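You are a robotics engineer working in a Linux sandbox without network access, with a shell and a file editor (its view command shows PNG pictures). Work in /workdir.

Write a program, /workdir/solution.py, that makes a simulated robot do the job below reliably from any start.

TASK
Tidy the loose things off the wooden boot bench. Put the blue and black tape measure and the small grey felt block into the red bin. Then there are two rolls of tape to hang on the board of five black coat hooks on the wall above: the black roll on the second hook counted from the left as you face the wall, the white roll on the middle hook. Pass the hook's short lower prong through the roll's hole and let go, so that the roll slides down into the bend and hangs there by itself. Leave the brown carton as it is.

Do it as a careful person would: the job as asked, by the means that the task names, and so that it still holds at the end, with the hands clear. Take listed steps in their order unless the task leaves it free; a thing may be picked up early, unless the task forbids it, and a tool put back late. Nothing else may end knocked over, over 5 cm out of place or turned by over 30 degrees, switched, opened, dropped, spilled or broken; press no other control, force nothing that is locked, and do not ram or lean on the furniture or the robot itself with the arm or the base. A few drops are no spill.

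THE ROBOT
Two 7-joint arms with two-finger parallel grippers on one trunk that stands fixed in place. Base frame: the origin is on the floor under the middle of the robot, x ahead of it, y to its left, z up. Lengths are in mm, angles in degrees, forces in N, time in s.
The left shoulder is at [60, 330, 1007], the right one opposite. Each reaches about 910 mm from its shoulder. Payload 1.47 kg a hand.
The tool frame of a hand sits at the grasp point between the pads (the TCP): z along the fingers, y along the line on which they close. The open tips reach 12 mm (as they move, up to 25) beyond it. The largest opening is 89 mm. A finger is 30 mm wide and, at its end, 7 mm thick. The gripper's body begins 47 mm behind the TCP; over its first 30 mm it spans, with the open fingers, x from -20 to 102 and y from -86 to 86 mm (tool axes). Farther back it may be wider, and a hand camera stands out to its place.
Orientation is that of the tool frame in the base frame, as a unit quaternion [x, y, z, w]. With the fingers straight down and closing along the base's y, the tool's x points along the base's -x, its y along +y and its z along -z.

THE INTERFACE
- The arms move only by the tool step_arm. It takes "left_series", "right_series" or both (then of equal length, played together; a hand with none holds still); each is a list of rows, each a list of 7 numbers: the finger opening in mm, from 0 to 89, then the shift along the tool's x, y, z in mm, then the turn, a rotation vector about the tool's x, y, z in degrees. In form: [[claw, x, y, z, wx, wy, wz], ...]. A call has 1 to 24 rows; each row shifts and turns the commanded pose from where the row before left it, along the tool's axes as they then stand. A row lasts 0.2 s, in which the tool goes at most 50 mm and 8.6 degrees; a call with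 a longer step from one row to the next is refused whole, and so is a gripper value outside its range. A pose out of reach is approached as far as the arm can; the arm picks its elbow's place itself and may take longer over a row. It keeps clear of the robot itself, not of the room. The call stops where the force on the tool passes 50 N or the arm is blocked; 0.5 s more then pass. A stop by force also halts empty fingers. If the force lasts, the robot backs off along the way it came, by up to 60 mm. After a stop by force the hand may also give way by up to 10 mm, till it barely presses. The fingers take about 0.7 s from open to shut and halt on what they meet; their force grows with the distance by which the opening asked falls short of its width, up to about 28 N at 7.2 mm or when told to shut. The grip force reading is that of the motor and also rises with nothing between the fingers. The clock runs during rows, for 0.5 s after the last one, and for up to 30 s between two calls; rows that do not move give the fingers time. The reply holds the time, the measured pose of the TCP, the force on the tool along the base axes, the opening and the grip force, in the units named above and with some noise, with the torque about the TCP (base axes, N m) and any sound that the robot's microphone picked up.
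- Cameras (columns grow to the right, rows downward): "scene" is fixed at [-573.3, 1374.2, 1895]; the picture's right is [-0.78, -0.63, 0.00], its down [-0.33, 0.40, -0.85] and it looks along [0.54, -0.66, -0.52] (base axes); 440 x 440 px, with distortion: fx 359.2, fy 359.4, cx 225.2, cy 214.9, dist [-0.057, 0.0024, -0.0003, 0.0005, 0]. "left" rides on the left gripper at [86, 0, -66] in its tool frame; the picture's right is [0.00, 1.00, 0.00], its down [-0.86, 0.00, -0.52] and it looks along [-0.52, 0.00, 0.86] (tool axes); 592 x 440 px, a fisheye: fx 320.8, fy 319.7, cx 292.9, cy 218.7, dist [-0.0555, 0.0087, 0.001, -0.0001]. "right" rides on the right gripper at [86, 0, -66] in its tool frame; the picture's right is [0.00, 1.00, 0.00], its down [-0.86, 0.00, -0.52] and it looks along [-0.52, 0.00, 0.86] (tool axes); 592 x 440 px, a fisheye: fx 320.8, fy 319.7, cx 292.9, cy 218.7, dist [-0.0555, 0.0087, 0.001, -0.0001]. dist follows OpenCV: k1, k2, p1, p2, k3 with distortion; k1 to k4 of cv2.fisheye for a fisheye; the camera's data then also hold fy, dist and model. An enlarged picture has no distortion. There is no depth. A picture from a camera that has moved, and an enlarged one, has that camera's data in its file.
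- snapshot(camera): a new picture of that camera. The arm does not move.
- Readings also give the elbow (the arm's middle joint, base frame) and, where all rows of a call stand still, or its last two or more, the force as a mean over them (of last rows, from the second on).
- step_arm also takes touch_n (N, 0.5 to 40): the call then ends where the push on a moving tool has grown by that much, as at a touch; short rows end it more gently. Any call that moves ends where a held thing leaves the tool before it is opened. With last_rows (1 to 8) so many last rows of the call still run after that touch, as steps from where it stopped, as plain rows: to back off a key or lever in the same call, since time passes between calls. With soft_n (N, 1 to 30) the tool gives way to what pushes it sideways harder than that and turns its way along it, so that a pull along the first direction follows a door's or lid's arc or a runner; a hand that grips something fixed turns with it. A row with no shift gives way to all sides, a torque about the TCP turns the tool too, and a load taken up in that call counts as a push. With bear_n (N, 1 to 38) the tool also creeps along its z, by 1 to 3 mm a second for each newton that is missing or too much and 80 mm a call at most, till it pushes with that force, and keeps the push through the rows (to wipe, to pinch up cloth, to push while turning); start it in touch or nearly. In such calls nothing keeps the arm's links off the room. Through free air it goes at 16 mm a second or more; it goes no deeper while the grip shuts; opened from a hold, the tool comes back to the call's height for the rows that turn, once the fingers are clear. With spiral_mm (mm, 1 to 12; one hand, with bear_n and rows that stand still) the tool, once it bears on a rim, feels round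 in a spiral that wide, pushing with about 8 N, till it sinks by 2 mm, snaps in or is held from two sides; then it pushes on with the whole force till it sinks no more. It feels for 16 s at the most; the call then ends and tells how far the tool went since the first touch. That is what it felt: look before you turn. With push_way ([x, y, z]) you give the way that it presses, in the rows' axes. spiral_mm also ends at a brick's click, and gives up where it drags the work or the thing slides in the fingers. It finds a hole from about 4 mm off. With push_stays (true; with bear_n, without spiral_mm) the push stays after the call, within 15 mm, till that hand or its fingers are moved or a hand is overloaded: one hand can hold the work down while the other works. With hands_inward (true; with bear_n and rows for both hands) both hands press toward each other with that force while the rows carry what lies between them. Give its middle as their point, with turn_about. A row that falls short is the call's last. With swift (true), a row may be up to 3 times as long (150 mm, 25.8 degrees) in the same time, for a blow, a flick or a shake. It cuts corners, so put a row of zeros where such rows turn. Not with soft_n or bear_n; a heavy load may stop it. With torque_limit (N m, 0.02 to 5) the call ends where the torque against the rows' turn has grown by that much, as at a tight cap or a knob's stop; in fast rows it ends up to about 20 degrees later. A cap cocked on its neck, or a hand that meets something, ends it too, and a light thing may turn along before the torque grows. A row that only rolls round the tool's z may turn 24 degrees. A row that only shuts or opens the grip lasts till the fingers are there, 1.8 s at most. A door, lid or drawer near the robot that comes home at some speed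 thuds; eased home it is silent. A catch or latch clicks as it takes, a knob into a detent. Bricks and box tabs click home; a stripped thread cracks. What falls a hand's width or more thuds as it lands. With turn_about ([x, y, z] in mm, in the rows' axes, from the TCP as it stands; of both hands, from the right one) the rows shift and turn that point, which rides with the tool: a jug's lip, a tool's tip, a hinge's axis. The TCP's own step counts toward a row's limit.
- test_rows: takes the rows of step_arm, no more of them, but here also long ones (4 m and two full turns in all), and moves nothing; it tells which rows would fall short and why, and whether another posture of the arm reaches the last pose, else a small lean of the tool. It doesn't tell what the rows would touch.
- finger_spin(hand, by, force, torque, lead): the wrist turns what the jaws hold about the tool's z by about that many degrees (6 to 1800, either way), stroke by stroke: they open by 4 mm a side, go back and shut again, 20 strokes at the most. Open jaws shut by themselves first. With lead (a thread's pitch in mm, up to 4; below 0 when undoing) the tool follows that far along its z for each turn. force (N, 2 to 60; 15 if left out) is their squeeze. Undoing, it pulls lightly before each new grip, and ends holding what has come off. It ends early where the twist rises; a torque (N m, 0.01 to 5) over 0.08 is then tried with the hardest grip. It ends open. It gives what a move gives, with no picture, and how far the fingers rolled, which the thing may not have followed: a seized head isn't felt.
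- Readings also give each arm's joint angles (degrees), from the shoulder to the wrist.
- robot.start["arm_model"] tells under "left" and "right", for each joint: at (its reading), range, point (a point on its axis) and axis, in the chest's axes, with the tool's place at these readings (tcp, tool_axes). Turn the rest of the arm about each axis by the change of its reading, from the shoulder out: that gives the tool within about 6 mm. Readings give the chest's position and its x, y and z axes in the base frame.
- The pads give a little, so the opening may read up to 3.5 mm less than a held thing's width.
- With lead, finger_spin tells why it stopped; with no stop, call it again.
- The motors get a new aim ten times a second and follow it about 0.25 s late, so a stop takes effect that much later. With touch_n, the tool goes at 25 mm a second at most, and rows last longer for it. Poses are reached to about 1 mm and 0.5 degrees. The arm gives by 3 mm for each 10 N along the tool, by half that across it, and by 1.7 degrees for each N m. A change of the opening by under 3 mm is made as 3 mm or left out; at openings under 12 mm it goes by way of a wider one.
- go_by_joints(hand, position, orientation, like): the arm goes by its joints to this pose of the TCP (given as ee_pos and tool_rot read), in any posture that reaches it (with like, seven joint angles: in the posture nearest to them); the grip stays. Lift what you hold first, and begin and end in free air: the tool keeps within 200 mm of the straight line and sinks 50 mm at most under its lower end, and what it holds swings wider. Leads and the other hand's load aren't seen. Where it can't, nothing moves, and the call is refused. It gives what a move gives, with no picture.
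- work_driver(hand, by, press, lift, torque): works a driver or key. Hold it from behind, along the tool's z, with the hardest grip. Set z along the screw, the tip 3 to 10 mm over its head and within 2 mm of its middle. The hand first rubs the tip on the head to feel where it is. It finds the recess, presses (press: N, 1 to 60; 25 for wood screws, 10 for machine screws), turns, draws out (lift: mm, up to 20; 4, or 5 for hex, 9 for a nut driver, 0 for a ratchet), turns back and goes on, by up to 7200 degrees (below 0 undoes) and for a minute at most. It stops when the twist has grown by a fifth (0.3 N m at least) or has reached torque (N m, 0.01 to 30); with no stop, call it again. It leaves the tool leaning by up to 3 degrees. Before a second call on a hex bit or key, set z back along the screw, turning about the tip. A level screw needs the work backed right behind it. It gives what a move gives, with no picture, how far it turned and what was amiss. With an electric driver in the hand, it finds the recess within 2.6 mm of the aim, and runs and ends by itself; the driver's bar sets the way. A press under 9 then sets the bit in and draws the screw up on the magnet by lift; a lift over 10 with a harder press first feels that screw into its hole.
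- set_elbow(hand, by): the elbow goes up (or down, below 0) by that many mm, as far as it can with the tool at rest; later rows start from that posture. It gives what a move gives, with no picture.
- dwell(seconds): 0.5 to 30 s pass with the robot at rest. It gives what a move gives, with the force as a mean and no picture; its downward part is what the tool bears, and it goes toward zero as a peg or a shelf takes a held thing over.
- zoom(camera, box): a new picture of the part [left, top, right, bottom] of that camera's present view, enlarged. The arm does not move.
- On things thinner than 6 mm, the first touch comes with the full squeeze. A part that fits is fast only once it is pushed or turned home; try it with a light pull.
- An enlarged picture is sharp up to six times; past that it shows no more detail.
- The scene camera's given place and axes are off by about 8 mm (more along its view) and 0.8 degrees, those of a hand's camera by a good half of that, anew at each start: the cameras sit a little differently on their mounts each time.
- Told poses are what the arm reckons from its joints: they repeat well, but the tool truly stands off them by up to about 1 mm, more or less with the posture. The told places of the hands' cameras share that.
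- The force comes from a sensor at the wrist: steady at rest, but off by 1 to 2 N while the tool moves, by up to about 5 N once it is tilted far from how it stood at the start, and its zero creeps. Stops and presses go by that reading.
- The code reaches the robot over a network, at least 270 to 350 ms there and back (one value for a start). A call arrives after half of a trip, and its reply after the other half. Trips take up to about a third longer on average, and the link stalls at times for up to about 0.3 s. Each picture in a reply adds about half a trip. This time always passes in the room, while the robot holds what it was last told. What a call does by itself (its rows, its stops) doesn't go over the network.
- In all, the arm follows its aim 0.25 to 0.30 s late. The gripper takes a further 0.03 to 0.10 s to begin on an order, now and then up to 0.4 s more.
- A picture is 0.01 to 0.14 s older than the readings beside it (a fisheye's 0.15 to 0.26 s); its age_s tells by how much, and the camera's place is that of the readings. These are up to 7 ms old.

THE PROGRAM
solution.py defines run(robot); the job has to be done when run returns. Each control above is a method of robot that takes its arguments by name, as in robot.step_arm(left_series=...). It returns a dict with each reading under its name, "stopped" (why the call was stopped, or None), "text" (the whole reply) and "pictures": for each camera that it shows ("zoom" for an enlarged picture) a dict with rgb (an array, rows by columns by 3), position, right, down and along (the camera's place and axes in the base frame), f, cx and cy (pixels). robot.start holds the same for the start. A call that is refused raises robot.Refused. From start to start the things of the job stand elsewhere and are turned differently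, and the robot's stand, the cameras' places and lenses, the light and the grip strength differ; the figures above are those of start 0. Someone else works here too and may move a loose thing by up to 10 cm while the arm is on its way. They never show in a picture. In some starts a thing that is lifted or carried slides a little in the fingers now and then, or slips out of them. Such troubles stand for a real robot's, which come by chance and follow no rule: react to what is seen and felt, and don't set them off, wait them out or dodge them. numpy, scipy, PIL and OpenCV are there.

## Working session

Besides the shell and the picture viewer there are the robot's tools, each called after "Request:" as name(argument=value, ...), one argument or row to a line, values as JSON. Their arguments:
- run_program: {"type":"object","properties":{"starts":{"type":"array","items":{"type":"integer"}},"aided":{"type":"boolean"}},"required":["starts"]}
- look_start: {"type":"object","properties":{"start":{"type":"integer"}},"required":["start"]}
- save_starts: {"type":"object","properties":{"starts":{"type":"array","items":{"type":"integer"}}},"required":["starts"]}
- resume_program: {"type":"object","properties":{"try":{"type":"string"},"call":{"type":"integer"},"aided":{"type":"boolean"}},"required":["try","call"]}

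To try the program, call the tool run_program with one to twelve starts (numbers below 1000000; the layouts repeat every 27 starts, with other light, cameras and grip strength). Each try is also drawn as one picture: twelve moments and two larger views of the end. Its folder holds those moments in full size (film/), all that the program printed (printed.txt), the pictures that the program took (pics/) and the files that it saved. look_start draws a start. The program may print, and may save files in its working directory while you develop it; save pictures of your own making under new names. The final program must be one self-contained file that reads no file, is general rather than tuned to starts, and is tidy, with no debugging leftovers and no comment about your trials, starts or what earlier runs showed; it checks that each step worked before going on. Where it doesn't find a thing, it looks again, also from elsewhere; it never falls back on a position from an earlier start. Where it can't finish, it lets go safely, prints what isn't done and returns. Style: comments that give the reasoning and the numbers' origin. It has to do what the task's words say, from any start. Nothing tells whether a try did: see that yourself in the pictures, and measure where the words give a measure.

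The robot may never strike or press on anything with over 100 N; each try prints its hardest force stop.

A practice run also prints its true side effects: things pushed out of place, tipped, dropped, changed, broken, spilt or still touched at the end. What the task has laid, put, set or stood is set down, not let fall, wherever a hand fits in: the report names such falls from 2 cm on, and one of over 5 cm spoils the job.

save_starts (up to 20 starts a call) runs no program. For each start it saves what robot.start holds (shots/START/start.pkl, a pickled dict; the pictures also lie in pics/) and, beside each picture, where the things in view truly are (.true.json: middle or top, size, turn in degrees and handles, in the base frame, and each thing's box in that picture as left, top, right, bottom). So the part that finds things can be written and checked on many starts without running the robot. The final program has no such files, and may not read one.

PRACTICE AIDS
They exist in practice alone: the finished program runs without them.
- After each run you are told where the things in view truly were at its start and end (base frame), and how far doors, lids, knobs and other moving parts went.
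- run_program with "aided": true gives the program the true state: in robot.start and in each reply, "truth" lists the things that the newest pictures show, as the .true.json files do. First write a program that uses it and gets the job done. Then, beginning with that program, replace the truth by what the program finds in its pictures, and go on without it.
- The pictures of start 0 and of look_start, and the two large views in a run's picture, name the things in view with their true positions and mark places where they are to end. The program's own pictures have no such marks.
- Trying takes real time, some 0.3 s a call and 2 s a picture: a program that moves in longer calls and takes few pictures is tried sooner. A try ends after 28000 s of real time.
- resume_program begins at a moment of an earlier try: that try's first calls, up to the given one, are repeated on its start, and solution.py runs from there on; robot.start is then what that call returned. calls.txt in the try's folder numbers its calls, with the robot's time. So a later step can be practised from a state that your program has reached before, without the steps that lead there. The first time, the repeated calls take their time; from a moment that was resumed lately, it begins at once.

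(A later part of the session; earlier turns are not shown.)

```bash
cd /workdir && cat parts/i_job* | tail -n +331; cat mock.py; cat dev.py; cat build.sh; cat ed.py
```

```text
        return -top[2] >= SECURE and abs(top[0] - 47) < 8

    def bring(self, roll, number):
        """Take a roll from the bench, thread it onto its hook and let go."""
        hook = hook_pose(self.room.rack, number)
        arm = self.take(roll, lambda arm, load, grasp: self.hanging_work(load, hook))
        if not any(self.travel(arm, work) for _, work in self.hanging_work(arm.load, hook)):
            raise Setback(f"no way was found to bring the {roll.name} to its hook")
        for _ in range(3):
            if self.thread(arm, self.aim(arm, number)):
                break
            self.back_off(arm)
        else:
            raise Setback(f"the {roll.name} did not go over the prong")
        arm.load, roll.last_place = None, origin(hook)
        arm.grip(loosened(arm.width))  # in two stages, so that it sinks between the pads instead of dropping
        arm.grip(RELEASE)
        self.back_off(arm)

    def hangs(self, roll, number):
        """Look whether a roll is at rest on the lower prong of its hook."""
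        hook = hook_pose(self.room.rack, number)
        arm = self.visit(hook @ shift(np.array([-145, -200]), 0, -36) @ spin(Y, -88) @ DOWN)
        if not arm:
            raise Setback(f"no way was found to look at the hook of the {roll.name}")
        arm.grip(WIDE_OPEN)
        resting, top = hanging_pose(hook), np.array([47.0, 0, 20])
        pose, support = refit_roll(arm.view(), resting @ shift(*grid(*[np.arange(-9, 10, 3)] * 3)))
        return support > 0.3 and norm(carry(pose, top) - carry(resting, top)) < 10

    def hang(self, roll, number):
        if self.room.rack is None:
            self.find_hooks()
        hook = hook_pose(self.room.rack, number)
        # A roll that left the fingers at the hook may hang there already.
        if roll.last_place is None or norm(roll.last_place - origin(hook)) > 100:
            self.bring(roll, number)
        if not self.hangs(roll, number):
            roll.last_place = origin(hook) * (1, 1, 0)
            raise Setback(f"the {roll.name} does not hang on its hook")
        roll.pose = hanging_pose(hook_pose(self.room.rack, number))
        self.hung.append(roll)

    # ------------------------------------------------------------------ setbacks

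    def back_off(self, arm):
        """Get a hand clear: up from the bench, or back from the hooks the way it came in."""
        wall = self.room.wall
        x, _, z = carry(inverse(wall), origin(arm.pose))
        if z < HOVER:
            arm.follow([shift(z=HOVER + 25 - z) @ arm.pose], 20)
        elif z > 750 and x > -140:
            way = threading_pose(wall, 0)[:3, 2] if arm.load else -arm.pose[:3, 2]
            arm.follow([shift(*way * (140 + x) / abs(way @ wall[:3, 0])) @ arm.pose], 6)

    def recover(self):
        """Get both hands clear and empty: what is still held is set down on the bench."""
        for arm in self.arms if self.room.wall is not None else ():
            self.back_off(arm)
            if arm.load:
                thing, here = arm.load[0], origin(arm.pose)
                self.set_down(arm, lambda: bench_spots(self.room, self.bin, thing, here, here))

    def attempt(self, step, tries=7):
        """Try a step till it works, each time with clear and empty hands. Returns whether it did."""
        self.tried = []
        for _ in range(tries):
            try:
                self.recover()
                step()
                return True
            except Setback as setback:
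                print(f"Setback: {setback}.")
        return False


def run(robot):
    job = Job(robot)
    if not job.attempt(job.first_look, tries=1):
        print("Not done: nothing was touched.")
        return
    steps = {"the tape measure into the bin": lambda: job.stow(job.measure, job.block),
             "the felt block into the bin": lambda: job.stow(job.block, None),
             "the black roll onto the second hook": lambda: job.hang(job.black, 2),
             "the white roll onto the middle hook": lambda: job.hang(job.white, 3),
             "the hands clear and empty": job.park_both}
    missing = [name for name, step in steps.items() if not job.attempt(step)]
    print("Not done: " + "; ".join(missing) + "." if missing else "Done.")
import pickle,sys,time,builtins
exec(open('final.py').read())
from tab import truth
np.set_printoptions(precision=1,suppress=True,linewidth=220)
V='-v' in sys.argv
class Mock:
    class Refused(Exception): pass
    def __init__(s,d):
        s.start=d;s.ch={n:Chain(d,n) for n in('left','right')};s.q={n:np.array(d[n+'_joint angles']) for n in s.ch};s.w={n:88.8 for n in s.ch};s.t=0;s.hold=30;s.n=[0,0];s.low=99;s.log=[];s.carry={}
    def reply(s,stopped=None):
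        r={'stopped':stopped}
        for n in s.ch:
            p=s.ch[n].pose(s.q[n]);r.update({n+'_ee_pos':origin(p),n+'_tool_rot':Rotation.from_matrix(p[:3,:3]).as_quat(),n+'_gripper_width':s.w[n],n+'_joint angles':s.q[n],n+'_contact_force':[0,0,0]})
        return r
    def note(s,n,Q):
        arm=s.job.arms[n=='right'];m=s.job.space(arm,arm.load,False).margin(Q).min();s.low=min(s.low,m);return m
    def step_arm(s,touch_n=None,**k):
        (n,rows),=k.items();n=n.split('_')[0];p=s.ch[n].pose(s.q[n]);P=[]
        for r in rows: p=p@twist(r[1:]);P.append(p)
        Q=s.ch[n].track(s.q[n],P);m=s.note(n,Q);s.q[n]=np.clip(s.ch[n].track(Q[-1]+R.normal(0,len(rows)/8,7),[p])[-1],s.ch[n].low,s.ch[n].high);s.t+=.85+.2*len(rows);s.w[n]=rows[-1][0] or s.hold
        ld=s.job.arms[n=='right'].load
        if ld and len(rows)>5 and not touch_n: s.carry.setdefault(ld[0].name[:2],[]).append(origin(np.array(P)))
        if V and len(rows)>5: print('      rows',n,len(rows),origin(P[-1]).round(),'margin',round(m))
        return s.reply('touch' if touch_n==3 and origin(P[-1]@s.job.arms[n=='right'].load[1])[2]<462 else None)
    def set_elbow(s,hand,by):
        ch=s.ch[hand];q=s.q[hand];pose=ch.pose(q);z=ch.elbow_height(q)+by;Q=[q]
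        for _ in range(40):
            if abs(z-ch.elbow_height(q))<6: break
            g=np.array([ch.elbow_height(q+e)-ch.elbow_height(q) for e in np.eye(7)]);n=ch.track(q+unit(g)*np.sign(by),[pose])[-1]-q
            q=ch.track(q+5*unit(n),[pose])[-1];Q.append(q)
        m=s.note(hand,np.array(Q));s.q[hand]=q;s.t+=1.2+len(Q)*.05;s.n[bool(s.job.arms[hand=='right'].load)]+=1
        if V: print('      elbow',hand,round(by),q.round(),'margin',round(m))
        return s.reply()
    def dwell(s,seconds): s.t+=.85;return s.reply()
R=np.random.default_rng(1)
class J(Job):
    def look(s,arm):
        s.robot.t+=1.5;seen=[]
        for t,p in s.true.items():
            if arm.load and arm.load[0] is t or t in s.hung: continue
            if t.pose is not None and t.seen_from==np.inf and t is not s.bin: s.true[t]=p=t.pose
            if norm(origin(p)-origin(arm.pose))<500: t.shape=t.shapes[0];t.pose=p@shift(*R.normal(0,1,2));t.seen_from=200;t.last_place=origin(p);seen.append(t)
        return seen
    def plan(s,thing,d):
        t0=time.process_time()
        try: r=super().plan(thing,d)
        except NoWay: s.notes.append('NOWAY '+thing.name);raise
        s.robot.hold=r[1].width;l=inverse(s.room.wall)@r[1].pose
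        s.notes.append(f"{thing.name[:2]}:{r[0].side[0]}{round(r[1].cost)}")
        if V: print('  plan',thing.name,r[0].side,'lean',round(np.degrees(np.arccos(np.clip(-l[2,2],-1,1)))),'yaw',round(np.degrees(np.arctan2(l[0,1],-l[1,1]))),'cost',round(r[1].cost),'onward',len(r[2].costs),r[2].costs.min().round(),'cpu',round(time.process_time()-t0,1))
        return r
    def travel(s,arm,work,*a,**k):
        t0=time.process_time();r=super().travel(arm,work,*a,**k)
        if V: print('    travel',arm.side,origin(work[0]).round(),r,'cpu',round(time.process_time()-t0,1))
        if not r: s.notes.append('x')
        return r
    def measure_grip(s,arm):
        if not getattr(s,'piv',None) is arm.load[0]: s.piv=arm.load[0];arm.load=arm.load[0],spin(Y,R.uniform(-3,9)*PIV)@arm.load[1]@shift(z=R.uniform(-10,0))
    def thread(s,arm,hook): arm.follow([threading_pose(hook,HOME)@inverse(arm.load[1])],5);s.robot.t+=35;return True
PIV=1
import copy;PROB=[];STAT=[];_route=Space.route
def route(s,a,t):
    t0=time.process_time();r=_route(s,a,t)
    if r is not None: STAT.append((norm(np.diff(np.vstack([a,r[0]]),axis=0)).sum(),norm(t.postures-a).min(),len(r[0]),time.process_time()-t0))
    if V: print('    route',r and len(r[0]),round(time.process_time()-t0,1))
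    if r is None: PROB.append((st,copy.deepcopy(s),a,t,r is not None))
    return r
Space.route=route
_drive=Arm.drive
def drive(s,*a):
    r=_drive(s,*a)
    if not r: job.notes.append('~')
    return r
Arm.drive=drive
Arm_view=Arm.view
Arm.view=lambda s,picture=None: picture and Arm_view(s,picture)
def refit_rack(v,r,d): return r,np.ones(5)
def find_rack(v,w): return RACK,5
def refit_roll(v,g): return g[len(g)//2],1
for st in eval(sys.argv[1]):
    d=pickle.load(open(f'shots/{st}/start.pkl','rb'));m=Mock(d);job=J(m);m.job=job;job.notes=[];t0=time.process_time();job.first_look()
    T=truth(st);h=[t for t in T if 'third' in t['name']][0];RACK=shift(*h['top'])@spin(Z,h['yaw']+90)@shift(-5.7,0,-32)
    job.room.wall=spin(Z,h['yaw']+90)@shift(np.array(h['top'])@turn(Z,h['yaw']+90)[:,0]+55,0,460)
    rolls=sorted([t for t in T if t['name']=='tape roll'],key=lambda t:-carry(inverse(RACK),t['centre'])[1]);g=lambda n:[t for t in T if t['name']==n][0]
    P=lambda t:shift(*t['centre'][:2],460)@spin(Z,t['yaw'])
    job.true={job.bin:P(g('parts bin')),job.black:P(rolls[0]),job.white:P(rolls[1]),job.measure:P(g('tape measure')),job.block:P(g('felt block'))}
    steps={'tm':lambda:job.stow(job.measure,job.block),'bl':lambda:job.stow(job.block,None),'b':lambda:job.hang(job.black,2),'w':lambda:job.hang(job.white,3),'p':job.park_both}
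    miss=[n for n,f in steps.items() if not job.attempt(f,3)]
    print(st,'MISSING' if miss else 'ok',miss,'t',round(m.t),'swings',m.n,'low',round(m.low),'cpu',round(time.process_time()-t0),'out',sum(int(a.is_out()) for a in job.arms),{k:(round(norm(np.diff(np.vstack(v),axis=0)).sum()/10),round(np.vstack(v)[:,2].max()) if k in('ta','fe') else 0) for k,v in m.carry.items()}.values().__repr__()[12:-1].replace(' ',''),' '.join(job.notes),flush=True)
if '-p' in sys.argv: pickle.dump(PROB,open(sys.argv[-1],'wb'))
print(np.mean(STAT,0),np.max(STAT,0))


# ======================= DEV WRAPPER (not part of the final program) =======================
import pickle as _pk, time as _tm
np.set_printoptions(precision=1, suppress=True, linewidth=200)
DEV = dict(Q=[], t=0, truth=[], S=[], calls=0, tests=0, cpu=_tm.process_time())
class _Spy:
    def __init__(s, r): s._r = r; s.start = r.start; s.Refused = r.Refused; DEV['truth'] = r.start.get('truth', [])
    def __getattr__(s, n):
        f = getattr(s._r, n)
        def g(**k):
            DEV['calls'] += 1
            try: d = f(**k)
            except s.Refused as e:
                print('   refused', n, str(e)[:200]); raise
            if 'time' in d: DEV['t'] = d['time']
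            if 'left_elbow' in d: DEV['Q'].append((DEV['calls'], n, {a: d[a] for a in d if a.startswith(('left_', 'right_'))}))
            if n == 'test_rows':
                DEV['tests'] += 1
                open('tests.txt', 'a').write(f"c{DEV['calls']} {len(list(k.values())[0])} {d['text'][:400]}\n")
            if n == 'snapshot' and 'truth' in d: DEV['truth'] = d['truth']
            if d.get('stopped') and 'as much as was asked' not in d['stopped']: print('   STOPPED', n, d['stopped'])
            for l in d.get('text', '').split('\n'):
                if 'sound' in l.lower() or 'heard' in l.lower(): print('   SOUND', l[:150])
            return d
        return g
import builtins as _b
def print(*a):
    _b.print(*a, file=open('log.txt', 'a'))
    if str(a[0]).startswith(('Setback', 'Done', 'Not done')): _b.print(f"[{DEV['t']:.0f}]", *a)
def _log(*a): print(f"[{DEV['t']:.0f}s c{DEV['calls']}]", *a)
def _true(name, near):
    T = [t for t in DEV['truth'] if t['name'] == name or name in t['name']]
    return min(T, key=lambda t: norm(np.array(t.get('centre', t.get('top'))) - near)) if T else None
_N = {'red bin': 'parts bin', 'black roll': 'tape roll', 'white roll': 'tape roll', 'tape measure': 'tape measure', 'felt block': 'felt block'}
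def _wrap(cls, name, after=None, before=None):
    f = getattr(cls, name)
    def g(s, *a, **k):
        if before: before(s, *a, **k)
        r = f(s, *a, **k)
        if after: after(s, r, *a, **k)
        return r
    setattr(cls, name, g)
def _view(s, v, picture=None):
    DEV['S'].append(dict(p=v.lens, side=s.side, tool=s.pose, w=s.width, mount=s.mount, cast=s.cast, truth=DEV['truth'], t=DEV['t'],
                         load=s.load and (s.load[0].name, s.load[1]), wall=DEV['job'].room.wall, rack=DEV['job'].room.rack,
                         known={t.name: t.pose for t in DEV['job'].room.things}))
def _view2(s, v, picture=None):
    _view(s, v)
    if s.load and s.load[0].shape is not ROLL:
        t = _true(_N[s.load[0].name], origin(s.pose))
        if t: _log('in hand: slid', carry(inverse(s.pose), np.array(t['centre'])) - carry(s.load[1], s.load[0].shape.size[2] / 2 * Z), 'tilt', t['tilt'])
_wrap(Arm, 'view', _view2)
def _upd(s, seen, view, held=None):
    o = ''
    for t in seen:
        if t.name == 'carton': continue
        if norm(origin(t.pose) - view.eye) > 450: continue
        tt = _true(_N[t.name], origin(t.pose))
        if tt is None: o += f" {t.name}@{origin(t.pose).round()}"; continue
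        dy = 0 if t.shape is ROLL else (np.degrees(np.arctan2(t.pose[1, 0], t.pose[0, 0])) - tt['yaw'] + 90) % 180 - 90
        o += f" {t.name}{'' if t.shape is t.shapes[0] else '(fallen)'}:{origin(t.pose)[:2] - tt['centre'][:2]}/{dy:.0f}"
    w = s.room.wall
    _log(f"look#{len(DEV['S']) - 1} wall {origin(w) @ w[:3, 0]:.1f} {np.degrees(np.arctan2(w[1, 0], w[0, 0])):.1f}", o)
_wrap(Job, 'update', _upd)
def _plan(s, r, thing, *a):
    if r is None: _log('plan', thing.name, None); return
    g = r[1]
    if DEV.get('last') is not None and np.allclose(DEV['last'], g.pose, atol=5): return
    DEV['last'] = g.pose
    l = inverse(s.room.wall) @ g.pose
    _log('plan', thing.name, r[0].side, 'at', origin(g.pose), 'lean', round(np.degrees(np.arccos(np.clip(-l[2, 2], -1, 1)))), 'yaw', round(np.degrees(np.arctan2(l[0, 1], -l[1, 1]))), 'open', g.opening, 'cost', round(g.cost), 'held', origin(g.held), 'tests', DEV['tests'], 'cpu', round(_tm.process_time() - DEV['cpu']))
_wrap(Job, 'plan', _plan)
_wrap(Job, 'take', lambda s, r, *a: _log('taken, width', r.width, r.angles.round()))
_wrap(Job, 'search', None, lambda s, t: _log('SEARCH', t.name))
_wrap(Job, '__init__', None, lambda s, r: DEV.update(job=s))
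def _feel(s, r, goal, force, mm=5.0):
    if 1: _log('feel', r, 'off', origin(s.pose) - origin(goal), 'F', s.force)
_wrap(Arm, 'feel', _feel)
def _true_rack(wall):
    t = _true('third coat', np.zeros(3)); 
    if t is None: return None
    A = spin(Z, t['yaw'] + 90); return shift(*t['top']) @ A @ shift(-5.7, 0, -32)
def _mg(s, r, arm):
    roll, held = arm.load; tt = _true('tape roll', origin(arm.pose))
    ax = threading_pose(s.room.wall, 0)[:3, :3]
    _log(f"grip#{len(DEV['S']) - 1} held", carry(held, 20 * Z), 'axis', round(np.degrees(np.arctan2(held[0, 2], -held[2, 2])), 1), 'sup', DEV['sup'],
         *(('roll err', (carry(arm.pose @ held, 20 * Z) - tt['centre']) @ ax, 'tilt', round(np.degrees(np.arccos(np.clip((arm.pose @ held)[2, 2], -1, 1))), 1), tt['tilt']) if tt else ()))
_wrap(Job, 'measure_grip', _mg)
_rr, _rk = refit_roll, refit_rack
def refit_roll(view, g):
    p, sup = _rr(view, g); DEV['sup'] = round(sup, 2); DEV['roll'] = p; return p, sup
def refit_rack(view, rack, doubt):
    r, sh = _rk(view, rack, doubt); tr = _true_rack(None)
    _log('rack', (sh * 100).round(), 'moved', origin(r) - origin(rack), *(('err', (origin(r) - origin(tr)) @ threading_pose(r, 0)[:3, :3]) if tr is not None else ()))
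    return r, sh
def _hangs(s, r, roll, n):
    _log('hangs', roll.name, r, 'sup', DEV['sup'], step_between(hanging_pose(hook_pose(s.room.rack, n)), DEV['roll']))
_wrap(Job, 'hangs', _hangs)
def _t0(s, arm, hook): DEV['th'] = []; DEV['hook'] = hook
def _rest(s, f):
    if DEV.get('th') is not None and s.load: DEV['th'].append((carry(inverse(threading_pose(DEV['hook'], 0)) @ s.pose @ s.load[1], np.array([47., 0, 0])) - (47, 0, 0), f @ threading_pose(DEV['hook'], 0)[:3, :3]))
_wrap(Arm, 'rest', _rest)
def _t1(s, r, arm, hook):
    T = DEV['th']; DEV['th'] = None
    _log('thread', r, arm.angles.round(), len(T), ' '.join(f"{-p[2]:.0f}/{p[0]:.1f}:{(f - T[0][1]).round(1).tolist()}".replace(' ', '') for k, (p, f) in enumerate(T) if norm(f - T[0][1]) > 0.7 or k == len(T) - 1))
_wrap(Job, 'thread', _t1, _t0)
def _parts(sp, q):
    m, r = sp.chain.balls(q, sp.hand); d = sp.room.distance(m) - r
    return f"margin {sp.margin(q).min():.0f} links {d[..., 1:16].min():.0f}@{np.unravel_index(d[..., 1:16].argmin(), d[..., 1:16].shape)[-1] + 1} hand {d[..., 16:].min():.0f} slack {sp.chain.slack(q).min():.0f}"
_dr = Arm.drive
def _drive(s, q, f):
    c = DEV['calls']; r = _dr(s, q, f)
    if not r: _log('DRIVE cut short', s.side, 'calls', DEV['calls'] - c, s.angles.round(), 'goal', q[-1].round())
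    return r
Arm.drive = _drive
_fo = Arm.follow
def _follow(s, path, *a):
    tr = s.chain.track(s.angles, glide([s.pose, *path], 30, 6)); _fo(s, path, *a)
    if np.abs(tr[-1] - s.angles).max() > 10: _log('track off', s.side, tr[0].round(), tr[-1].round(), s.angles.round())
Arm.follow = _follow
_tv = Job.travel
def _travel(s, arm, work, *a, **k):
    c, t = DEV['calls'], _tm.process_time(); r = _tv(s, arm, work, *a, **k)
    if DEV['calls'] - c != 1: _log('travel', arm.side, r, origin(work[0]).round(), 'calls', DEV['calls'] - c, arm.angles.round(), _parts(s.space(arm, arm.load, False), arm.angles), 'cpu', round(_tm.process_time() - t, 1))
    return r
Job.travel = _travel
_run = run
def run(robot):
    try: _run(_Spy(robot))
    finally:
        _log('end; tests', DEV['tests'], 'cpu', round(_tm.process_time() - DEV['cpu']))
        _pk.dump(DEV['S'], open('S.pkl', 'wb')); _pk.dump(DEV['Q'], open('Q.pkl', 'wb'))
#!/bin/bash
cd /workdir; cat parts/*.py > final.py
if [ "$1" = final ]; then cp final.py solution.py; else cat final.py dev.py $1 > solution.py; fi
python -c "import ast;ast.parse(open('solution.py').read())" && wc -l final.py
def sub(path, pairs):
    path=path if '/' in path or path.endswith('.py') else __import__('glob').glob(f'parts/{path}_*.py')[0]
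    s=open(path).read()
    for a,b in pairs:
        assert s.count(a)==1,(path,a,s.count(a))
        s=s.replace(a,b)
    open(path,'w').write(s)
def between(path,a,b,new):
    path=path if '/' in path or path.endswith('.py') else __import__('glob').glob(f'parts/{path}_*.py')[0]
    s=open(path).read();i=s.index(a);j=s.index(b,i) if b else len(s)
    open(path,'w').write(s[:i]+new+s[j:])
```

```bash
cd /workdir && cat parts/a_geometry.py parts/b_things.py
```

```text
"""Tidy the boot bench: tape measure and felt block into the red bin, two rolls of tape onto their hooks.

Everything is found in the pictures of the two hand cameras, by fitting outlines of the known shapes.
Grasps and ways are chosen by testing a model of the hand against what has been found.
Lengths are in mm, angles in degrees, forces in N. A pose is a 4 x 4 matrix in the base frame.
"""
import itertools
from dataclasses import dataclass, field

import cv2
import numpy as np
from scipy.ndimage import gaussian_filter1d, map_coordinates
from scipy.spatial.distance import cdist
from scipy.spatial.transform import Rotation


class Setback(Exception):
    """A step did not work. The message says what was seen or felt."""


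class NoWay(Setback):
    """No arm, grasp or path was found for a step."""


# ---------------------------------------------------------------------------------------------- geometry
# Most of these helpers also take stacks of their arguments.

X, Y, Z = np.eye(3)
DOWN = np.diag([1.0, -1.0, -1.0, 1.0])  # a tool with the fingers straight down and the camera toward +x


def dot(a, b):
    return (a * b).sum(-1)


def norm(v):
    return np.linalg.norm(v, axis=-1)


def unit(v):
    return v / (norm(v)[..., None] + 1e-12)


def limited(v, length):
    return v * length / np.maximum(norm(v), length)[..., None]


def ramp(value, zero, one):
    """A soft threshold: 0 at `zero`, 1 at `one`."""
    return np.clip((value - zero) / (one - zero), 0, 1)


def turn(axis, degrees):
    """The 3 x 3 rotation about a unit axis."""
    k = np.cross(np.eye(3), axis)
    angle = np.radians(np.asarray(degrees, float))[..., None, None]
    return np.eye(3) + np.sin(angle) * k + (1 - np.cos(angle)) * (k @ k)


def frame(axes, origin):
    pose = np.zeros(np.broadcast_shapes(np.shape(axes)[:-2], np.shape(origin)[:-1]) + (4, 4))
    pose[..., :3, :3], pose[..., :3, 3], pose[..., 3, 3] = axes, origin, 1
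    return pose


def shift(x=0.0, y=0.0, z=0.0):
    return frame(np.eye(3), np.stack(np.broadcast_arrays(x, y, z), -1))


def spin(axis, degrees):
    return frame(turn(axis, degrees), np.zeros(3))


def twist(step):
    """The pose for three shifts and a rotation vector."""
    step = np.asarray(step, float)
    return frame(Rotation.from_rotvec(step[..., 3:], degrees=True).as_matrix(), step[..., :3])


def step_between(start, goal):
    """The shifts and the rotation vector, in the axes of `start`, that lead to `goal`."""
    change = inverse(start) @ goal
    return np.concatenate([origin(change), Rotation.from_matrix(change[..., :3, :3]).as_rotvec(degrees=True)], -1)


def angle_between(a, b):
    return np.degrees(np.arccos(np.clip((dot(a[..., :3, :3], b[..., :3, :3]).sum(-1) - 1) / 2, -1, 1)))


def inverse(pose):
    return np.linalg.inv(pose)


def origin(pose):
    return pose[..., :3, 3]


def carry(pose, points):
    """Points of a frame, told in that frame's parent."""
    moved = np.atleast_2d(points) @ np.swapaxes(pose[..., :3, :3], -1, -2) + origin(pose)[..., None, :]
    return moved if np.ndim(points) > 1 else moved[..., 0, :]


def is_near(a, b, mm, degrees):
    return norm(origin(a) - origin(b)) < mm and angle_between(a, b) < degrees


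def glide(path, mm, degrees):
    """Poses at most so far apart that lead straight from each pose of a path to the next. The first is left out."""
    poses = []
    for start, goal in itertools.pairwise(path):
        step = step_between(start, goal)
        count = np.ceil(np.maximum(norm(step[..., :3]) / mm, norm(step[..., 3:]) / degrees) - 0.01)[..., None]
        poses += [start @ twist(step * k / np.maximum(count, k)) for k in range(1, int(count.max()) + 1)]
    return np.array(poses or path[-1:])


def grid(*axes):
    """All combinations of the given values, one flat array for each axis."""
    return [values.ravel() for values in np.meshgrid(*axes, indexing="ij")]


def from_box(over):
    """Signed distance from a box, given by how much a point lies outside it along each axis."""
    return norm(np.maximum(over, 0)) + np.minimum(over.max(-1), 0)


def box(xs, ys, zs):
    return np.array(list(itertools.product(xs, ys, zs)), float)


def circle(radius, z, count=48):
    angle = np.linspace(0, 2 * np.pi, count, endpoint=False)
    return np.c_[radius * np.cos(angle), radius * np.sin(angle), np.full(count, z)]


def wire(corners, spacing):
    """Points along the twelve edges of a six-sided solid whose corners are ordered as in `box`."""
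    edges = [(corners[i], corners[i | bit]) for i in range(8) for bit in (1, 2, 4) if not i & bit]
    return np.unique(np.vstack([np.linspace(a, b, 2 + int(norm(b - a) / spacing)) for a, b in edges]), axis=0)


# ---------------------------------------------------------------------------------------------- the hand
# Sizes in the tool frame. They agree with the robot's description; the rest is measured on the gripper.

WIDE_OPEN = 89.0


def tip_reach(opening):
    """How far the tips stand beyond the TCP: the fingers swing on 50 mm links, furthest out at 20 mm open."""
    return np.sqrt(50 ** 2 - (opening / 2 - 10) ** 2) - 25


def finger_parts(opening):
    """Point sets of the tip, the finger and the two links on either side."""
    pad, tip = opening / 2, tip_reach(opening)
    elbow_y, elbow_z = 54 + 0.36 * opening, -35 - 0.35 * opening
    sections = [((pad, tip - 45), (pad + 15, tip - 45), (elbow_y - 25, elbow_z - 5), (elbow_y, elbow_z)),
                ((elbow_y - 25, elbow_z - 5), (elbow_y, elbow_z), (45, elbow_z - 25), (54, elbow_z - 25))]
    parts = [wire(box((-16, 16), (pad, pad + 7), (tip - 10, tip)), 7),
             wire(box((-16, 16), (pad, pad + 15), (tip - 45, tip - 10)), 9),
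             *(wire(np.array([(x, y, z) for x in (-15, 15) for y, z in section]), 12) for section in sections)]
    return [part * (1, side, 1) for part in parts for side in (-1, 1)]


PALM = wire(box((-25, 25), (-52, 52), (-47, -75)), 14)
HAND_BACK = np.vstack([wire(box((-38, 38), (-52, 52), (-110, -150)), 25),
                       wire(box((-58, -38), (-20, 20), (-83, -120)), 25),    # the small box opposite the camera
                       wire(box((78, 112), (-14, 14), (-61, -98)), 14),      # the camera
                       np.linspace((78, 0, -98), (38, 0, -127), 4),          # its stalk
                       circle(45, -180, 12), circle(55, -230, 12), circle(55, -290, 12)])  # the wrist
# For ways through free air a few balls are enough: their middles and radii.
HAND_BALLS = np.array([(0, 0, -130, 58), (0, 0, -80, 55), (0, 50, -58, 36), (0, -50, -58, 36), (0, 38, -5, 28),
                       (0, -38, -5, 28), (95, 0, -80, 28), (-45, 0, -100, 30)], float)


def hand_points(*openings):
    return np.vstack([PALM, HAND_BACK, *(part for opening in openings for part in finger_parts(opening))])


# ---------------------------------------------------------------------------------------------- the things
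# Only sizes are given here, as measured on the furniture and the things. Every place is found in pictures.

BENCH_TOP, BENCH_DEPTH, BENCH_GAP = 460.0, 360.0, 5.0  # the gap lies between the bench and the wall
BIN_FLOOR = 4.0
ROLL_OUT, ROLL_IN, ROLL_WIDTH = 56.0, 38.0, 40.0
ROLL_CORE = 39.2  # the brown core reaches this radius


@dataclass
class Shape:
    """One way in which a thing can rest. The origin is the middle of its underside."""
    size: tuple
    hull: np.ndarray     # points around the part that has the thing's colour
    corner: float = 0.0  # radius of the footprint's corners
    wall: float = 0.0    # thickness of the walls, where a hand may go in between them

    def corners(self):
        return box((-0.5, 0.5), (-0.5, 0.5), (0, 1)) * self.size

    def points(self):
        return self.hull if self.corner else wire(self.corners(), 12)


@dataclass(eq=False)
class Thing:
    name: str
    colour: str
    shapes: list
    shape: Shape = None
    pose: np.ndarray = None
    seen_from: float = np.inf      # how far off the camera was that gave the pose
    last_place: np.ndarray = None  # where a search for it begins

    def distance(self, points):
        """Signed distance of points from the thing, taken as a prism that goes on downward."""
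        shape, local = self.shape, carry(inverse(self.pose), points)
        aside = from_box(np.abs(local[..., :2]) - np.array(shape.size[:2]) / 2 + shape.corner) - shape.corner
        if shape.wall:
            aside = np.abs(aside + shape.wall / 2) - shape.wall / 2
        return from_box(np.stack([aside, local[..., 2] - shape.size[2]], -1))

    def covers(self, point):
        return (np.abs(carry(inverse(self.pose), point)[..., :2]) < np.array(self.shape.size[:2]) / 2).all(-1)


def tape_measure_shapes():
    """A round case with a flat foot and a blue disc on either side: upright, or on its side after a fall."""
    case = np.vstack([circle(33.5, -14, 24), circle(33.5, 14, 24), box((-35, 35), (-33.5,), (-14, 14)),
                      circle(30, -16, 24), circle(30, 16, 24)])
    return [Shape((72, 32, 67), carry(shift(z=33.5) @ spin(X, 90), case)), Shape((72, 67, 32), case + 16 * Z)]


def block_shapes():
    """A chamfered box: upright, or on a side or an end after a fall."""
    hull = np.vstack([box((-35, 35), (-21, 21), (-13.5, 13.5)), box((-31, 31), (-25, 25), (-13.5, 13.5)),
                      box((-31, 31), (-21, 21), (-17.5, 17.5))])
    return [Shape((70, 50, 35), hull + 17.5 * Z), Shape((70, 35, 50), hull[:, [0, 2, 1]] + 25 * Z),
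            Shape((50, 35, 70), hull[:, [1, 2, 0]] + 35 * Z)]


ROLL = Shape((2 * ROLL_OUT, 2 * ROLL_OUT, ROLL_WIDTH), np.vstack([circle(ROLL_OUT, 0), circle(ROLL_OUT, ROLL_WIDTH)]),
             corner=ROLL_OUT)
BIN = Shape((150, 200, 60), box((-75, 75), (-100, 100), (0, 60)), wall=4.0)
CARTON = Shape((290, 230, 200), box((-145, 145), (-115, 115), (200,)))  # its sides look like the bench

# The rack's frame has the axes of the wall (x toward it, y to the left) and its origin at the tip of the middle
# hook's lower prong. The prongs are round rods; their centre lines are given as (x, z).
HOOK_PITCH, ROD = 140.0, 3.5
PRONGS = ([(38.7, -13.9), (22.2, -22.2), (14.5, -22.4), (3.9, -17.5), (-0.5, 2.4)],
          [(37.5, 27.2), (22.1, 23.5), (12.2, 23.8), (4.2, 29.0), (-23.9, 63.3)])
PLATE = np.array([(40.0, -10.6, -17.3), (41.0, 10.6, 38.0)])   # its lowest and highest corner
BOARD = np.array([(41.0, -345.0, -33.0), (61.0, 345.0, 62.0)])


def hook_pose(rack, number):
    """The frame of a hook, counted from 1 at the left."""
    return rack @ shift(y=(3 - number) * HOOK_PITCH)


STRIPS = np.arange(-1500, 1500, 10.0)  # places along the wall


@dataclass
class Room:
    """What is known so far. The wall's frame lies in the wall at the height of the bench's top."""
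    things: list
    wall: np.ndarray = None
    rack: np.ndarray = None
    benched: np.ndarray = field(default_factory=lambda: STRIPS > np.inf)  # the strips in which the bench was seen

    def bench_ends(self):
        return STRIPS[self.benched][[0, -1]]

    def distance(self, points, ignore=None, bench=None):
        """How far points are from the walls, the bench and the things.

        Work on the bench has to come close to it: with `bench`, it counts only where a point is lower than that.
        """
        x, y, z = np.moveaxis(carry(inverse(self.wall), points), -1, 0)
        # The lockers stand 1255 mm from the wall, and a window sill begins 195 mm past the bench's right end.
        # The hooks and what hangs on them stand out by up to 100 mm, from 950 mm over the bench on.
        distances = [-x, x + 1255, y - self.bench_ends()[0] + 195, from_box(np.stack([-100 - x, 950 - z], -1)),
                     z if bench is None else np.where(z < bench, -1, np.inf)]
        distances += [thing.distance(points) for thing in self.things if thing is not ignore and thing.pose is not None]
        return np.min(distances, 0)

    def clearance(self, points, ignore=None, bench=None):
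        return self.distance(points, ignore, bench).min(-1)
```

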